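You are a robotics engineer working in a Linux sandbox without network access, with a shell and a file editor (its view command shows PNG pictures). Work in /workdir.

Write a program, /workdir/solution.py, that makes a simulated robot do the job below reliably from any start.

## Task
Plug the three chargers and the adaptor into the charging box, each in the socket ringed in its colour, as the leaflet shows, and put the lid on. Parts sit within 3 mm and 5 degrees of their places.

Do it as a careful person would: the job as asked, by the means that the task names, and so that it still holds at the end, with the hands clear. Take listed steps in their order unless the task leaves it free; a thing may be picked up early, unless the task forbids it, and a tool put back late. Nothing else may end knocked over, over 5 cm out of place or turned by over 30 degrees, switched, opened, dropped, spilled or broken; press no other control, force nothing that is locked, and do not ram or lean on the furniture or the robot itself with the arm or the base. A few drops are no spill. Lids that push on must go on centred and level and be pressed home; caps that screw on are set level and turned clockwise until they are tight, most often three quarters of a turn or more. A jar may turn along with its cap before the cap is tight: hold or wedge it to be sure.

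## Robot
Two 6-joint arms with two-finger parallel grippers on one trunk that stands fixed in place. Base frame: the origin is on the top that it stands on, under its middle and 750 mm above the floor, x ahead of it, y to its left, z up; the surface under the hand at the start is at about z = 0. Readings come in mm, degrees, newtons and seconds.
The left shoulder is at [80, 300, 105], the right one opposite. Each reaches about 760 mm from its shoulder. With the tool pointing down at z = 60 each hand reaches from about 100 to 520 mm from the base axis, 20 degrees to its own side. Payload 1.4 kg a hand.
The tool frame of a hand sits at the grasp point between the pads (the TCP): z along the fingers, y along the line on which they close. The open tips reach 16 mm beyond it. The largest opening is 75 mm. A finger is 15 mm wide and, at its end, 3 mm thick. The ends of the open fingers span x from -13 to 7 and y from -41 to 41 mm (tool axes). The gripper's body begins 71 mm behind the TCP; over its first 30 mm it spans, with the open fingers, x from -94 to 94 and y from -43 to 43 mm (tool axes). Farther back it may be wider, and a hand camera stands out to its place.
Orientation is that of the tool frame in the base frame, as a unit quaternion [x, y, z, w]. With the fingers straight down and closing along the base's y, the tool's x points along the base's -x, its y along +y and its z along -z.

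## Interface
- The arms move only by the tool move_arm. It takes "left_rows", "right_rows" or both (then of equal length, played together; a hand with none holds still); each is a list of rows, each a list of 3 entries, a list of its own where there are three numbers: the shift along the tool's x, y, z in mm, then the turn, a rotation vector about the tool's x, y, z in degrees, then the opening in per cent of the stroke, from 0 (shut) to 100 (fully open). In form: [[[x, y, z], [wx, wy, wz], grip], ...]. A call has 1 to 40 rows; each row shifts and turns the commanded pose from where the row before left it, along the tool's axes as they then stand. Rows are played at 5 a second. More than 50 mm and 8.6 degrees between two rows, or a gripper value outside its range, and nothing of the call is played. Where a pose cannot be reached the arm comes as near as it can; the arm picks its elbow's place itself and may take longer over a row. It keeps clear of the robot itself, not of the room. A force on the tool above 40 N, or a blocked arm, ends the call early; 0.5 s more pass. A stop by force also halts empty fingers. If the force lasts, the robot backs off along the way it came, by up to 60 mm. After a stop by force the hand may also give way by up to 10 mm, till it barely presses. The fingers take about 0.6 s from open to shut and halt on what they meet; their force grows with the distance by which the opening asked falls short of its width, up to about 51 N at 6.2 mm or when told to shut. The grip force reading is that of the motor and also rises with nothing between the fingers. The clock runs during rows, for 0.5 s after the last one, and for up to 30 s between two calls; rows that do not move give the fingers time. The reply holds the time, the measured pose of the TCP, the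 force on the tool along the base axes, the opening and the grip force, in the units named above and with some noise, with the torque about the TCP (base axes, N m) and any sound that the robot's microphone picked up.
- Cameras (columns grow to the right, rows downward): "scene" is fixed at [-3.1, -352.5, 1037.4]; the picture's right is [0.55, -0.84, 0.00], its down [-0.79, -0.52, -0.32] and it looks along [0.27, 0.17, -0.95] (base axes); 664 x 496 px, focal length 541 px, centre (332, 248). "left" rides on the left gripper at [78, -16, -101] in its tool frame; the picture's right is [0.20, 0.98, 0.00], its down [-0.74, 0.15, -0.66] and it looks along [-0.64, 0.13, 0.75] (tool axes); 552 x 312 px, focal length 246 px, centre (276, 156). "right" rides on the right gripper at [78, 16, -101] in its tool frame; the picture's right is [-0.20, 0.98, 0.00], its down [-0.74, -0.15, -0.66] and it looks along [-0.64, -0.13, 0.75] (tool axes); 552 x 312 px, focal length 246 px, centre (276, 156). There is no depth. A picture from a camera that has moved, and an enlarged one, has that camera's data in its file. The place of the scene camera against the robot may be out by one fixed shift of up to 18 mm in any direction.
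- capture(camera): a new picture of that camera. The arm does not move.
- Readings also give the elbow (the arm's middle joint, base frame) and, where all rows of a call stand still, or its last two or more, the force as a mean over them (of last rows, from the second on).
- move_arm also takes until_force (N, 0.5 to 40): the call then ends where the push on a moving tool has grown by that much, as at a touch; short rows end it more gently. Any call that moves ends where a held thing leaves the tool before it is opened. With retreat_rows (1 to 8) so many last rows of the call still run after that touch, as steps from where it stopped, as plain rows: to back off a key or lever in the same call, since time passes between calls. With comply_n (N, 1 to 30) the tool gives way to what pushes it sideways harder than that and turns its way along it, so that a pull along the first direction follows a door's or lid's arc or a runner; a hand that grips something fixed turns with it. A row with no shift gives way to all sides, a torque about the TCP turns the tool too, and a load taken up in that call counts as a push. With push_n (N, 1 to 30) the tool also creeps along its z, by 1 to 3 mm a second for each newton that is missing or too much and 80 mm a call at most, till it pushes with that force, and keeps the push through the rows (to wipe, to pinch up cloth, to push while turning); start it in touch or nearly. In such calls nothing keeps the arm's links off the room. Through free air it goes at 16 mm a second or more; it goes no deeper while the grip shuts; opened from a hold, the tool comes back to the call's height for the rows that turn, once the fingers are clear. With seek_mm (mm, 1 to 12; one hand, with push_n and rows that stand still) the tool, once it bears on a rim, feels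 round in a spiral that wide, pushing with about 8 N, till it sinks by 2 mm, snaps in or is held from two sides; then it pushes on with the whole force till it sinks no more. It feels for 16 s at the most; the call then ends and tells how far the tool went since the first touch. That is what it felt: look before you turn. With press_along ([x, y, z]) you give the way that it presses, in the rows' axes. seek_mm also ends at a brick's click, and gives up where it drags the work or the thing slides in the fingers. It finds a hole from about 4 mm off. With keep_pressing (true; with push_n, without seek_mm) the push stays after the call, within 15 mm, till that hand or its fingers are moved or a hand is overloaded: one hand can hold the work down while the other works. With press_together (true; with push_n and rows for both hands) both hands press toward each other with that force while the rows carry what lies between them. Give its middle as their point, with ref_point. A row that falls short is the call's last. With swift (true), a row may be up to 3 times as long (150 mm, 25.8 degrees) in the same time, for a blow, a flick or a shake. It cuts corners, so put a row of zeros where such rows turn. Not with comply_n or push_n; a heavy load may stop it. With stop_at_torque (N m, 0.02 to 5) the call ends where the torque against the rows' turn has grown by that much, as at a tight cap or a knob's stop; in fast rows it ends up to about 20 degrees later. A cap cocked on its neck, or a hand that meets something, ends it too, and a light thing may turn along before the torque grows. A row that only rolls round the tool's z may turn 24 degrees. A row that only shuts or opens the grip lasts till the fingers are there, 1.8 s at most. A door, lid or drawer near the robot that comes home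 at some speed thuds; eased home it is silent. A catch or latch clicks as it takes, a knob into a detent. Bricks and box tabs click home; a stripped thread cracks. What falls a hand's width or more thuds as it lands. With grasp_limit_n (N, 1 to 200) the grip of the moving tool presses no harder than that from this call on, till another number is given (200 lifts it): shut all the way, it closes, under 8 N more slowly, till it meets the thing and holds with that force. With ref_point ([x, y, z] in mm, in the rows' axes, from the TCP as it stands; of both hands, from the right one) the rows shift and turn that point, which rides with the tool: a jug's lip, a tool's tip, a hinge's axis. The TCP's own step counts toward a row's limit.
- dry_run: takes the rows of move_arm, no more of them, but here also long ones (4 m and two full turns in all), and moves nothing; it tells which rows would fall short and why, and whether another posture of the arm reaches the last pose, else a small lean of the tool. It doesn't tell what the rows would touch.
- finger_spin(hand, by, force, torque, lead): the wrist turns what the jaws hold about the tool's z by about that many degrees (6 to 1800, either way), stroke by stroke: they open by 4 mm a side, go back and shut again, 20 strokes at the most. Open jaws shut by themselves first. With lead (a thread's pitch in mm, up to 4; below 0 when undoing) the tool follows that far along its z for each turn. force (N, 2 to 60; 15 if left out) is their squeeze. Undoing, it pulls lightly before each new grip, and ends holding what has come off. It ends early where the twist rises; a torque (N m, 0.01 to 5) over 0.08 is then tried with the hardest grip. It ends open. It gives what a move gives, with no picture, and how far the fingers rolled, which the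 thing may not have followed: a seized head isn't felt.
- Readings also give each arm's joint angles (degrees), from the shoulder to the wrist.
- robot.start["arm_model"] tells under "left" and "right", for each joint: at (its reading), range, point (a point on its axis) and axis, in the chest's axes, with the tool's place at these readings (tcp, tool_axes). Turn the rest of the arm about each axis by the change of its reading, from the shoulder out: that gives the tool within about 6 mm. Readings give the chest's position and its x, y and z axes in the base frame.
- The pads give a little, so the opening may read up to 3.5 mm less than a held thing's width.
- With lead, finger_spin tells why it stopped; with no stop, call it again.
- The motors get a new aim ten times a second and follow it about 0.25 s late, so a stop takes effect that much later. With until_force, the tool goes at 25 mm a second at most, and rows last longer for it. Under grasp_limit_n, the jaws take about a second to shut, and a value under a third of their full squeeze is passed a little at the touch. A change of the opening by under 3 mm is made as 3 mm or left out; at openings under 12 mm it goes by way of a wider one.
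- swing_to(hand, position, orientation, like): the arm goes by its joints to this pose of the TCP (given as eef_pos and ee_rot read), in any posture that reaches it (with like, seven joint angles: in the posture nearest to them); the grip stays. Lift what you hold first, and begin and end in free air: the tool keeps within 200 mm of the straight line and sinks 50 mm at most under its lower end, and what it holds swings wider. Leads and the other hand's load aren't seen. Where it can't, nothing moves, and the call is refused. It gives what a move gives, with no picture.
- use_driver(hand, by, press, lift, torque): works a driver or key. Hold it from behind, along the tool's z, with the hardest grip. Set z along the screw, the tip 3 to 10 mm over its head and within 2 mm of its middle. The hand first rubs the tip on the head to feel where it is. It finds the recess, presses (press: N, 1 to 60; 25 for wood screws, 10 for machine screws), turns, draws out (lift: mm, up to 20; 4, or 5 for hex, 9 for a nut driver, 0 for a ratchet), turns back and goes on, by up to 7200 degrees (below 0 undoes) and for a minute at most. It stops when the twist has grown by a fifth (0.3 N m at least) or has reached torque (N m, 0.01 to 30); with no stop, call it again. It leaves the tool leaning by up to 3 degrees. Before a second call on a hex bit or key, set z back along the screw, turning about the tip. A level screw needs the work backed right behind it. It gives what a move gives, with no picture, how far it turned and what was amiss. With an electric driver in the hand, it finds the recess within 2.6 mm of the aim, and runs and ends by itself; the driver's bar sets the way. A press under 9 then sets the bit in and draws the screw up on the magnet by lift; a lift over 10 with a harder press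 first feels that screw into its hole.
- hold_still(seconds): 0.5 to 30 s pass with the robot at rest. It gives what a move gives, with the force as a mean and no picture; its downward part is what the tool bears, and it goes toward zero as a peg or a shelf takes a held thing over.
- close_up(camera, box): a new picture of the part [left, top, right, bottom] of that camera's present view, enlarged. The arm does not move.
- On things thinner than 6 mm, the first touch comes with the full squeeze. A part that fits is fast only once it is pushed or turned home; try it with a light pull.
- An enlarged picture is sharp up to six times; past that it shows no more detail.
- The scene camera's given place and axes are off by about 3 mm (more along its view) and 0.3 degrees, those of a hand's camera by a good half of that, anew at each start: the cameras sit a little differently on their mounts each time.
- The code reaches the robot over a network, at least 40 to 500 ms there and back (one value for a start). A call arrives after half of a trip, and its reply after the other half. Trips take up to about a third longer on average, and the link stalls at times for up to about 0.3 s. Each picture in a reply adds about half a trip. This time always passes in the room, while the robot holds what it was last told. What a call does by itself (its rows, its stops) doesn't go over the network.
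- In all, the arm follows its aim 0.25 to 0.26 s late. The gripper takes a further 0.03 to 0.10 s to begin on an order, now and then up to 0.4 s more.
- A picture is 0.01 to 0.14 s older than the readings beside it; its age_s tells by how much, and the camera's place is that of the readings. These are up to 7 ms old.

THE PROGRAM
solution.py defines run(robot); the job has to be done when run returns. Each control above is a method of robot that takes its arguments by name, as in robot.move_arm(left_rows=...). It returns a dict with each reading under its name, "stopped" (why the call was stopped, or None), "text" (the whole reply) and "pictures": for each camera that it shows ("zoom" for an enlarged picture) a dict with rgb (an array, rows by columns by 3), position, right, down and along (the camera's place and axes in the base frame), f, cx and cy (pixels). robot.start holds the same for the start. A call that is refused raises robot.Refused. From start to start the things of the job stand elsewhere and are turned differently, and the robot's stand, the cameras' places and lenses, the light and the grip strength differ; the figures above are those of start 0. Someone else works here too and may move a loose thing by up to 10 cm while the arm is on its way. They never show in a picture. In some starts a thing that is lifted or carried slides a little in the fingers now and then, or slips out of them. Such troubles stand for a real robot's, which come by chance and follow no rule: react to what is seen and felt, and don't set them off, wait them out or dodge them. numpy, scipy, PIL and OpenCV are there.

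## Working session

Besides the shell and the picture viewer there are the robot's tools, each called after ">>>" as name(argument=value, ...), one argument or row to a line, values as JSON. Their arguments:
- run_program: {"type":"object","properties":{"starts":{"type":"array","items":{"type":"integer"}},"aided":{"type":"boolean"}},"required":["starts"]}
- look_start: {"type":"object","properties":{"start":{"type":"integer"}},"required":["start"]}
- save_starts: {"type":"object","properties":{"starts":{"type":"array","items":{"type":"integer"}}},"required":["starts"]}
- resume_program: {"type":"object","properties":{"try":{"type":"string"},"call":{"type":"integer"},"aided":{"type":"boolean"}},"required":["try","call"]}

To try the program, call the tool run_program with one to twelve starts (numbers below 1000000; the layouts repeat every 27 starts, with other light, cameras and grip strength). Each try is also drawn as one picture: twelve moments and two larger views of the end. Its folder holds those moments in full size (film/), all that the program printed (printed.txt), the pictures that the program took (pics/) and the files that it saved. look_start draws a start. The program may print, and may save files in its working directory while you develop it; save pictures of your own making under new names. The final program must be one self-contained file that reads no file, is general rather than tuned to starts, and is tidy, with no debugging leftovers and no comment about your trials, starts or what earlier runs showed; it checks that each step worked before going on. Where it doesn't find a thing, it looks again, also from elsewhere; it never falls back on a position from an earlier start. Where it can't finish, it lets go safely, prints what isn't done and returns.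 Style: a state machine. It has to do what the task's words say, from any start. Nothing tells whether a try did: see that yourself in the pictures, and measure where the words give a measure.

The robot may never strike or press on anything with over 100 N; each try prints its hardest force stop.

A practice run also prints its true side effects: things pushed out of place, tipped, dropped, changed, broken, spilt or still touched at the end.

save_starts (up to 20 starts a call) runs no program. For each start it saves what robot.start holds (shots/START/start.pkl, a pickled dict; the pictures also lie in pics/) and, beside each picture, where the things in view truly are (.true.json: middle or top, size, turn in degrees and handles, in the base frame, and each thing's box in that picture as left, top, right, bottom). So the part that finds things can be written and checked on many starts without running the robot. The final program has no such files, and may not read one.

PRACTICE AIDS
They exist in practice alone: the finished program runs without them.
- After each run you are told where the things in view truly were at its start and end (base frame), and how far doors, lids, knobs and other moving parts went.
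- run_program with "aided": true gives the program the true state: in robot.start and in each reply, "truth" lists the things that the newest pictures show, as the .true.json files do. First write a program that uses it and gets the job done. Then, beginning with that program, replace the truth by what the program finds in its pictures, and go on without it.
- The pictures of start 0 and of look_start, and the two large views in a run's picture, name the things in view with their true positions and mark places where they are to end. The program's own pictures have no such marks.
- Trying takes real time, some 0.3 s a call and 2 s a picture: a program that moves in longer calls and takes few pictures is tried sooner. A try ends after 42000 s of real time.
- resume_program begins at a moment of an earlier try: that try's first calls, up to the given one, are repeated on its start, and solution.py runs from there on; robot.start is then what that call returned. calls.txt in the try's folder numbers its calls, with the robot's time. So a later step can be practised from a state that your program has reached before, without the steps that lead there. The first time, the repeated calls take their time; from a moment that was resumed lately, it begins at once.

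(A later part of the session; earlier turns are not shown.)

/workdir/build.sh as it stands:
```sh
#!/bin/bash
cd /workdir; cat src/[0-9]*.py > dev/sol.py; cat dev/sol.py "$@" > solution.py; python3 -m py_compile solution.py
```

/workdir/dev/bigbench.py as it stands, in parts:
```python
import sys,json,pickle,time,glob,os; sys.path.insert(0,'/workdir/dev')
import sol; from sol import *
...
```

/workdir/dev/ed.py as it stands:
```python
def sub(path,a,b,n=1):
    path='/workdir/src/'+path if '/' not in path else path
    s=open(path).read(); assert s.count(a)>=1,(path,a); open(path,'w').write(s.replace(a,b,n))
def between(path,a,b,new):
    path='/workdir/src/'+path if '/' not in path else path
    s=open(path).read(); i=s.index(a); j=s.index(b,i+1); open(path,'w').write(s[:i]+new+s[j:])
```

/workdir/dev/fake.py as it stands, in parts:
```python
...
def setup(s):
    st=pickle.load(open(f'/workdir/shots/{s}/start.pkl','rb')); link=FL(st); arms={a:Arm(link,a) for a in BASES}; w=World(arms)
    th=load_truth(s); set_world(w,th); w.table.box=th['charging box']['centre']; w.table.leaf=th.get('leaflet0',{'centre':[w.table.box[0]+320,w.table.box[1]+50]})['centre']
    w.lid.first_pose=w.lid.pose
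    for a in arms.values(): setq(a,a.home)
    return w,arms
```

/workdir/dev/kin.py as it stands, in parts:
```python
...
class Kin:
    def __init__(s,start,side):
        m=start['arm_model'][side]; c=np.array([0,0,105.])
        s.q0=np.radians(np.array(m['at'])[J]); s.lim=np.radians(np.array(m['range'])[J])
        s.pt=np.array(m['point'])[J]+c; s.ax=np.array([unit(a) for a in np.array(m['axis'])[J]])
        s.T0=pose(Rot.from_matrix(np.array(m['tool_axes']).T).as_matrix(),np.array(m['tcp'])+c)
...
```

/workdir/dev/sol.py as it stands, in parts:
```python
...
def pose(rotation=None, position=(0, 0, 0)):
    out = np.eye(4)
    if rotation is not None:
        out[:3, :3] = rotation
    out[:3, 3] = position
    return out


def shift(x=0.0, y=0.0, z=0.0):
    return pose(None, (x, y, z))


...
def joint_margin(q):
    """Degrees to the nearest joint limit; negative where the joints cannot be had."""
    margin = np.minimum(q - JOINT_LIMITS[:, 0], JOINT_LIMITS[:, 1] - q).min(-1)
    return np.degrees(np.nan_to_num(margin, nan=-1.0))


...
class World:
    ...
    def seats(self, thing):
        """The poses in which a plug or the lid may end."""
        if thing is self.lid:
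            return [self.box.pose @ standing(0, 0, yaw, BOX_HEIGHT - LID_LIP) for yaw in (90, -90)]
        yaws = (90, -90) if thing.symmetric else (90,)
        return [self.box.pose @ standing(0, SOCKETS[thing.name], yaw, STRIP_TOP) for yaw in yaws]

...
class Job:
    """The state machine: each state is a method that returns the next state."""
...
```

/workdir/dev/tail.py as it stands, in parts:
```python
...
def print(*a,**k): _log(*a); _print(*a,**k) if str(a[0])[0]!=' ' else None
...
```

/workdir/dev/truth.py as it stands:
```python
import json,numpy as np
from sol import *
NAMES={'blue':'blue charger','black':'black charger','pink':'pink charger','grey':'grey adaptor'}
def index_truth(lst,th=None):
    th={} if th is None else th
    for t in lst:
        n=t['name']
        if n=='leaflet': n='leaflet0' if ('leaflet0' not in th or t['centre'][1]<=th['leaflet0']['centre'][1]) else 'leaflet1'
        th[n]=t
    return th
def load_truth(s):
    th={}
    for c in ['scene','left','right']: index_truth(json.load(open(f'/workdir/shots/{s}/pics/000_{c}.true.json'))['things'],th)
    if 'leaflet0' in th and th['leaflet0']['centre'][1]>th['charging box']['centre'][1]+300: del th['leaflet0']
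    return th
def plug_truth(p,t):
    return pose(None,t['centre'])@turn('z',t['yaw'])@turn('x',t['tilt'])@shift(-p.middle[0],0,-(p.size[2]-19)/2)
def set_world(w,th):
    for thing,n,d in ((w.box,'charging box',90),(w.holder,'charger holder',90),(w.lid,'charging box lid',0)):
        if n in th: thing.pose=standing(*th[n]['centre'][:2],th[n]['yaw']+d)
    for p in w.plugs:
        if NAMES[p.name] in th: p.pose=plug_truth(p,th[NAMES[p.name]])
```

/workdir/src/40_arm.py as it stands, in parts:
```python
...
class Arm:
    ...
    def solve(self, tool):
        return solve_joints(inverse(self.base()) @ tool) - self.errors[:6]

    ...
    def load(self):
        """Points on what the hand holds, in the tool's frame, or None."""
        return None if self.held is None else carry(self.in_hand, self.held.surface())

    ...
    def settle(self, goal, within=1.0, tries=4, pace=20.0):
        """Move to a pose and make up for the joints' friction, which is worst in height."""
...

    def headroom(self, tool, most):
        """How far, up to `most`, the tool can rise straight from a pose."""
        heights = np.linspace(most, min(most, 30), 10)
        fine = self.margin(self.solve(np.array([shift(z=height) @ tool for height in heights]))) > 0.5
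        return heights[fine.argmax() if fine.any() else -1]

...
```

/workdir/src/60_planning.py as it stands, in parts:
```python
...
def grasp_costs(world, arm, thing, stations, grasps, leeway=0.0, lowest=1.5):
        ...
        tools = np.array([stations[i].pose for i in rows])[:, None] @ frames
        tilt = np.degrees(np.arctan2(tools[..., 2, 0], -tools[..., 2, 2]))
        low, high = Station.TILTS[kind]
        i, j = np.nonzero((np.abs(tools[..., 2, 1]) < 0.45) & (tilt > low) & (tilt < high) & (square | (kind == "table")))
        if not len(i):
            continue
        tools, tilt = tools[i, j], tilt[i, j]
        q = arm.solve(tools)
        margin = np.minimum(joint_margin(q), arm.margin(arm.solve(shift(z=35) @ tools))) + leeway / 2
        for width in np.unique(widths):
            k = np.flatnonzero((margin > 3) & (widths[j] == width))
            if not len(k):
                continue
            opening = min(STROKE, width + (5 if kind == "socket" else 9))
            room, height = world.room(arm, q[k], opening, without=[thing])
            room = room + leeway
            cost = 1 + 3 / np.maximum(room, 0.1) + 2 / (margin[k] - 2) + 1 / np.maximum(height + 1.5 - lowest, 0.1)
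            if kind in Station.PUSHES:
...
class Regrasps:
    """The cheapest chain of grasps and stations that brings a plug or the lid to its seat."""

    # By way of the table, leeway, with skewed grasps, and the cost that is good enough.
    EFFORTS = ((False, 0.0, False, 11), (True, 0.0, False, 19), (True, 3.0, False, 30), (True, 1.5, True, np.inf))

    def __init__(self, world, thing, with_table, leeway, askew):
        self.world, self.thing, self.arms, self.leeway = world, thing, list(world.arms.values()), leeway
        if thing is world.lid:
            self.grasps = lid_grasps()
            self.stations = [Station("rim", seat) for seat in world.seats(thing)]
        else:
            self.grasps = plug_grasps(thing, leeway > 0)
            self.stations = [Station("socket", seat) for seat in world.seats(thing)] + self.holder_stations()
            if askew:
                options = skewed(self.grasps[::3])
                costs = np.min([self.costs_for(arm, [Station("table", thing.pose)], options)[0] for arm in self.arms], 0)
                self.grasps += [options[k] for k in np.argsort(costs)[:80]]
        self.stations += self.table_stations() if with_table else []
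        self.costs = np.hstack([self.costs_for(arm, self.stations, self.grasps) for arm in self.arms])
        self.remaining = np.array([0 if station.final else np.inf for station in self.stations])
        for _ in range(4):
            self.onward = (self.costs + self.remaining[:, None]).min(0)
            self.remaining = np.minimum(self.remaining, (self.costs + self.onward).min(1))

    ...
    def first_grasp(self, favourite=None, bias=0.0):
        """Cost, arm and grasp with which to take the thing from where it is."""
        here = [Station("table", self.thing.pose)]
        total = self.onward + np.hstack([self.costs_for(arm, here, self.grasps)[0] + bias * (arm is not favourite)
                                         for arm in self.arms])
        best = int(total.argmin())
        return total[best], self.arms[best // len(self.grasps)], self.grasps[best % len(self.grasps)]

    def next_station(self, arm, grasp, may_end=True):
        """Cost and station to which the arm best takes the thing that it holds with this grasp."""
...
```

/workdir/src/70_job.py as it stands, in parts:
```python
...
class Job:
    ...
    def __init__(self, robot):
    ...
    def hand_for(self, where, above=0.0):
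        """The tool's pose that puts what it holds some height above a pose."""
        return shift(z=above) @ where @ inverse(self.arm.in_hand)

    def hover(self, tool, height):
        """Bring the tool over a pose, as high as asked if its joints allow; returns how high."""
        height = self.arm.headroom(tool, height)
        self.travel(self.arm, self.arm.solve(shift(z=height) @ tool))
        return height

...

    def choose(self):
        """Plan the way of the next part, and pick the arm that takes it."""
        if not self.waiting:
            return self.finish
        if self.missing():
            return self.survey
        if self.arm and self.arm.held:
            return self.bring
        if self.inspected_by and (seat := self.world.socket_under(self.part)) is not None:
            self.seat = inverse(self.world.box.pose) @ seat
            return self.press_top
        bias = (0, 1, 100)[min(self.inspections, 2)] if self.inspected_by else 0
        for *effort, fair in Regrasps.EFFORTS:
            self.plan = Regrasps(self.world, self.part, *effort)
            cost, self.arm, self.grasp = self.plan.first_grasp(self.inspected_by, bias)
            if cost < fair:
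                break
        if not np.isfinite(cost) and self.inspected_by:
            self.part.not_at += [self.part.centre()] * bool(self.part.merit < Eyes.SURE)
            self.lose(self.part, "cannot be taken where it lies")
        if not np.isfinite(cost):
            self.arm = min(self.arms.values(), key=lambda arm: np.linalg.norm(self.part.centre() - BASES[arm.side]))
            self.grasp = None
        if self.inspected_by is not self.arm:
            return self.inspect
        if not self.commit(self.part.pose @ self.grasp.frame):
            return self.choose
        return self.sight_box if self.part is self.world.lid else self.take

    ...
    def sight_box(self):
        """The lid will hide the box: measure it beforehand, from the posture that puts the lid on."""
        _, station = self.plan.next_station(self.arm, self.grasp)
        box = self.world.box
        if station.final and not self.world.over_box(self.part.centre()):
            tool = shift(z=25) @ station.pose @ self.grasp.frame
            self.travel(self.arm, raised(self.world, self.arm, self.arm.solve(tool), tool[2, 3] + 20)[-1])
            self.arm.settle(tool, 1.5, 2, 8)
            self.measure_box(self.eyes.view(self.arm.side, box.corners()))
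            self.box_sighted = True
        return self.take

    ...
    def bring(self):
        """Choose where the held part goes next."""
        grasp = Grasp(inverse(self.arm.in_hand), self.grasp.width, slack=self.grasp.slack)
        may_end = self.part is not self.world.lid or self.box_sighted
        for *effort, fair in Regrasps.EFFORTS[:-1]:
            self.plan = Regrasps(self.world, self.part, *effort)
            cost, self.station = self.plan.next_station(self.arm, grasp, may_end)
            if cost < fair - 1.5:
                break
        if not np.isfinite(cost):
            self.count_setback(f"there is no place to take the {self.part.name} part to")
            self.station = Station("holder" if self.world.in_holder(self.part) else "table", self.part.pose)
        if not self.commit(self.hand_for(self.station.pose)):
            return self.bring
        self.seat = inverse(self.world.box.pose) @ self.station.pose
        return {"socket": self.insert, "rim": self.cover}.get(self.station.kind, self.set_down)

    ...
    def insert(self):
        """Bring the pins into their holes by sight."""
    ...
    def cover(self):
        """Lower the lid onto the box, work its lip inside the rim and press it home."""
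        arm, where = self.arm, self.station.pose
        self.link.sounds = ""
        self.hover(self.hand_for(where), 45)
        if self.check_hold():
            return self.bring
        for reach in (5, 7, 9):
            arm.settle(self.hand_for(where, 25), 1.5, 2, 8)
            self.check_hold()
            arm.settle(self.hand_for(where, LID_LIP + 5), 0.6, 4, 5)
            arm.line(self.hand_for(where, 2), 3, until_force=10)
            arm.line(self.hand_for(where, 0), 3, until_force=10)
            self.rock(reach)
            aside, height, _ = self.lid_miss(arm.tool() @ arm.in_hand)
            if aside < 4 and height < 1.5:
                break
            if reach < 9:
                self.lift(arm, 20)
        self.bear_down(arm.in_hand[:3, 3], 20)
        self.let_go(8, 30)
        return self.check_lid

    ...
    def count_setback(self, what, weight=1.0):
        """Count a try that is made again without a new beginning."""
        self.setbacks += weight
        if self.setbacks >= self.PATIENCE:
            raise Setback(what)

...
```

```bash
cd /workdir && python3 - <<'E'
import sys,pickle; sys.path.insert(0,'/workdir/dev')
print([j['range'] for j in pickle.load(open('shots/218/start.pkl','rb'))['arm_model']['right']['joints']] if 'joints' in pickle.load(open('shots/218/start.pkl','rb'))['arm_model']['right'] else pickle.load(open('shots/218/start.pkl','rb'))['arm_model']['right'])
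from ed import *
sub('60_planning.py','''        margin = np.minimum(joint_margin(q), arm.margin(arm.solve(shift(z=35) @ tools))) + leeway / 2
''','''        above = arm.solve(shift(z=20 if kind == "rim" else 35) @ tools)
        margin = np.minimum(joint_margin(q), arm.margin(above)) + leeway / 2
''')
between('60_planning.py','    # By way of the table, leeway','    def __init__(self, world, thing, with_table','''    # By way of the table, leeway, with skewed grasps, and the cost from which on that is called for.
    EFFORTS = ((False, 0.0, False, 0), (True, 0.0, False, 11), (True, 3.0, False, 19),
               (True, 1.5, True, 30), (True, 5.0, False, np.inf))

''')
between('70_job.py','        for *effort, fair in Regrasps.EFFORTS:','        if not np.isfinite(cost) and self.inspected_by','''        cost, self.arm, self.grasp = self.cheapest(lambda plan: plan.first_grasp(self.inspected_by, bias))
''')
between('70_job.py','        for *effort, fair in Regrasps.EFFORTS[:-1]:','        if not np.isfinite(cost):\n            self.count_setback(f"there is no place','''        cost, self.station = self.cheapest(lambda plan: plan.next_station(self.arm, grasp, may_end), holding=True)
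''')
sub('70_job.py','''    def choose(self):
''','''    def cheapest(self, choice, holding=False):
        """The cheapest choice among plans for the part, made with no more effort and daring than it takes."""
        best = (np.inf,)
        for with_table, leeway, askew, called_for in Regrasps.EFFORTS:
            if best[0] + 1.5 * holding >= called_for and not (holding and askew):
                plan = Regrasps(self.world, self.part, with_table, leeway, askew)
                if (option := choice(plan))[0] <= best[0]:
                    best, self.plan = option, plan
        return best

    def choose(self):
''')
sub('40_arm.py','''    def headroom(self, tool, most):
        """How far, up to `most`, the tool can rise straight from a pose."""
        heights = np.linspace(most, min(most, 30), 10)''','''    def headroom(self, tool, most, least):
        """How far, between these heights, the tool can rise straight from a pose."""
        heights = np.linspace(most, min(most, least), 10)''')
sub('70_job.py','''    def hover(self, tool, height):''','''    def hover(self, tool, height, least=30):''')
sub('70_job.py','self.arm.headroom(tool, height)','self.arm.headroom(tool, height, least)')
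sub('70_job.py','''            tool = shift(z=25) @ station.pose @ self.grasp.frame
''','''            tool = station.pose @ self.grasp.frame
            tool = shift(z=self.arm.headroom(tool, 25, 15)) @ tool
''')
sub('70_job.py','''        self.hover(self.hand_for(where), 45)
''','''        top = self.hover(self.hand_for(where), 45, 18)
''')
sub('70_job.py','arm.settle(self.hand_for(where, 25), 1.5, 2, 8)','arm.settle(self.hand_for(where, min(top, 25)), 1.5, 2, 8)')
E
grep -n "headroom\|EFFORTS" src/*.py; ./build.sh dev/tail.py; cat dev/resume.sh; dev/resume.sh runs/053_start218/snap_459_choose.bin
```

```text
{'at': [0.45, 26.21, 0.0, 71.95, 82.9, 89.63, -0.53], 'range': [[-148.0, 173.0], [-88.0, 118.0], [0.0, 0.0], [2.0, 175.0], [-88.0, 88.0], [2.0, 178.0], [-118.0, 118.0]], 'point': [[60.0, -300.0, -40.9], [80.0, -299.8, 0.0], [80.0, -299.8, 0.0], [196.6, -298.9, 236.9], [447.6, -296.9, 261.5], [485.8, -296.6, 186.7], [445.6, -296.7, 152.2]], 'axis': [[0.0, 0.0, 1.0], [-0.0079, 1.0, 0.0], [0.0, 0.0, 0.0], [-0.0079, 1.0, 0.0], [-0.0079, 1.0, 0.0], [-0.9998, -0.0079, 0.0187], [-0.0187, 0.0064, -0.9998]], 'slides': [False, False, False, False, False, False, False], 'tcp': [399.2, -296.7, 22.0], 'tool_axes': [[-0.9997, -0.0171, 0.0186], [-0.017, 0.9998, 0.0067], [-0.0187, 0.0064, -0.9998]]}
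src/40_arm.py:148:    def headroom(self, tool, most, least):
src/60_planning.py:298:    EFFORTS = ((False, 0.0, False, 0), (True, 0.0, False, 11), (True, 3.0, False, 19),
src/70_job.py:64:        height = self.arm.headroom(tool, height, least)
src/70_job.py:242:        for with_table, leeway, askew, called_for in Regrasps.EFFORTS:
src/70_job.py:315:            tool = shift(z=self.arm.headroom(tool, 25, 15)) @ tool
#!/bin/bash
# usage: dev/resume.sh runs/010_start1/snap_048_insert.bin [extra.py] -> builds solution.py that resumes from this snapshot
cd /workdir; echo "_SNAP='$(base64 -w0 $1)'" > /tmp/snap.py; shift; ./build.sh dev/tail.py dev/upgrade.py /tmp/snap.py "$@"
```

>>> resume_program(
  try="053_start218",
  call=459,
  aided=true,
)

```text
start 218: the program ran to its end; ended at 785 s after 42 calls; force stops 0; side effects: none; picture: runs/054_start218/film.png
truly, at the start (base frame, mm): black charger middle [156.0, -498.0, 17.0], turned -98.0 degrees; pink charger middle [1.0, -572.0, 14.0], turned -163.0 degrees; grey adaptor middle [354.0, -307.0, 20.0], turned -57.0 degrees; charging box lid middle [257.0, -83.0, 18.0], turned -7.0 degrees; leaflet middle [510.0, 290.0, 133.0], turned -90.0 degrees; leaflet middle [544.0, -280.0, 133.0], turned -90.0 degrees; charging box middle [220.0, -320.0, 41.0], turned -90.0 degrees; camera body middle [287.0, 134.0, 18.0], turned -78.0 degrees; camera bracket middle [306.0, 488.0, 9.0], turned -96.0 degrees; battery cover middle [300.0, 50.0, 8.0], turned -105.0 degrees; charging box cord middle [493.0, -548.0, 21.0]; charger holder middle [264.0, -553.0, 14.0], turned -90.0 degrees; camera battery middle [180.0, 60.0, 14.0], turned -15.0 degrees
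truly, at the end (base frame, mm): charging box lid middle [220.0, -321.0, 94.0], turned -90.0 degrees; charging box middle [220.0, -320.0, 41.0], turned -90.0 degrees; camera bracket middle [306.0, 488.0, 9.0], turned -96.0 degrees; charger holder middle [264.0, -555.0, 14.0], turned -90.0 degrees; leaflet middle [544.0, -280.0, 133.0], turned -90.0 degrees; charging box cord middle [493.0, -548.0, 21.0]; leaflet middle [510.0, 290.0, 133.0], turned -90.0 degrees; camera battery middle [180.0, 60.0, 14.0], turned -15.0 degrees; battery cover middle [300.0, 50.0, 8.0], turned -105.0 degrees
```

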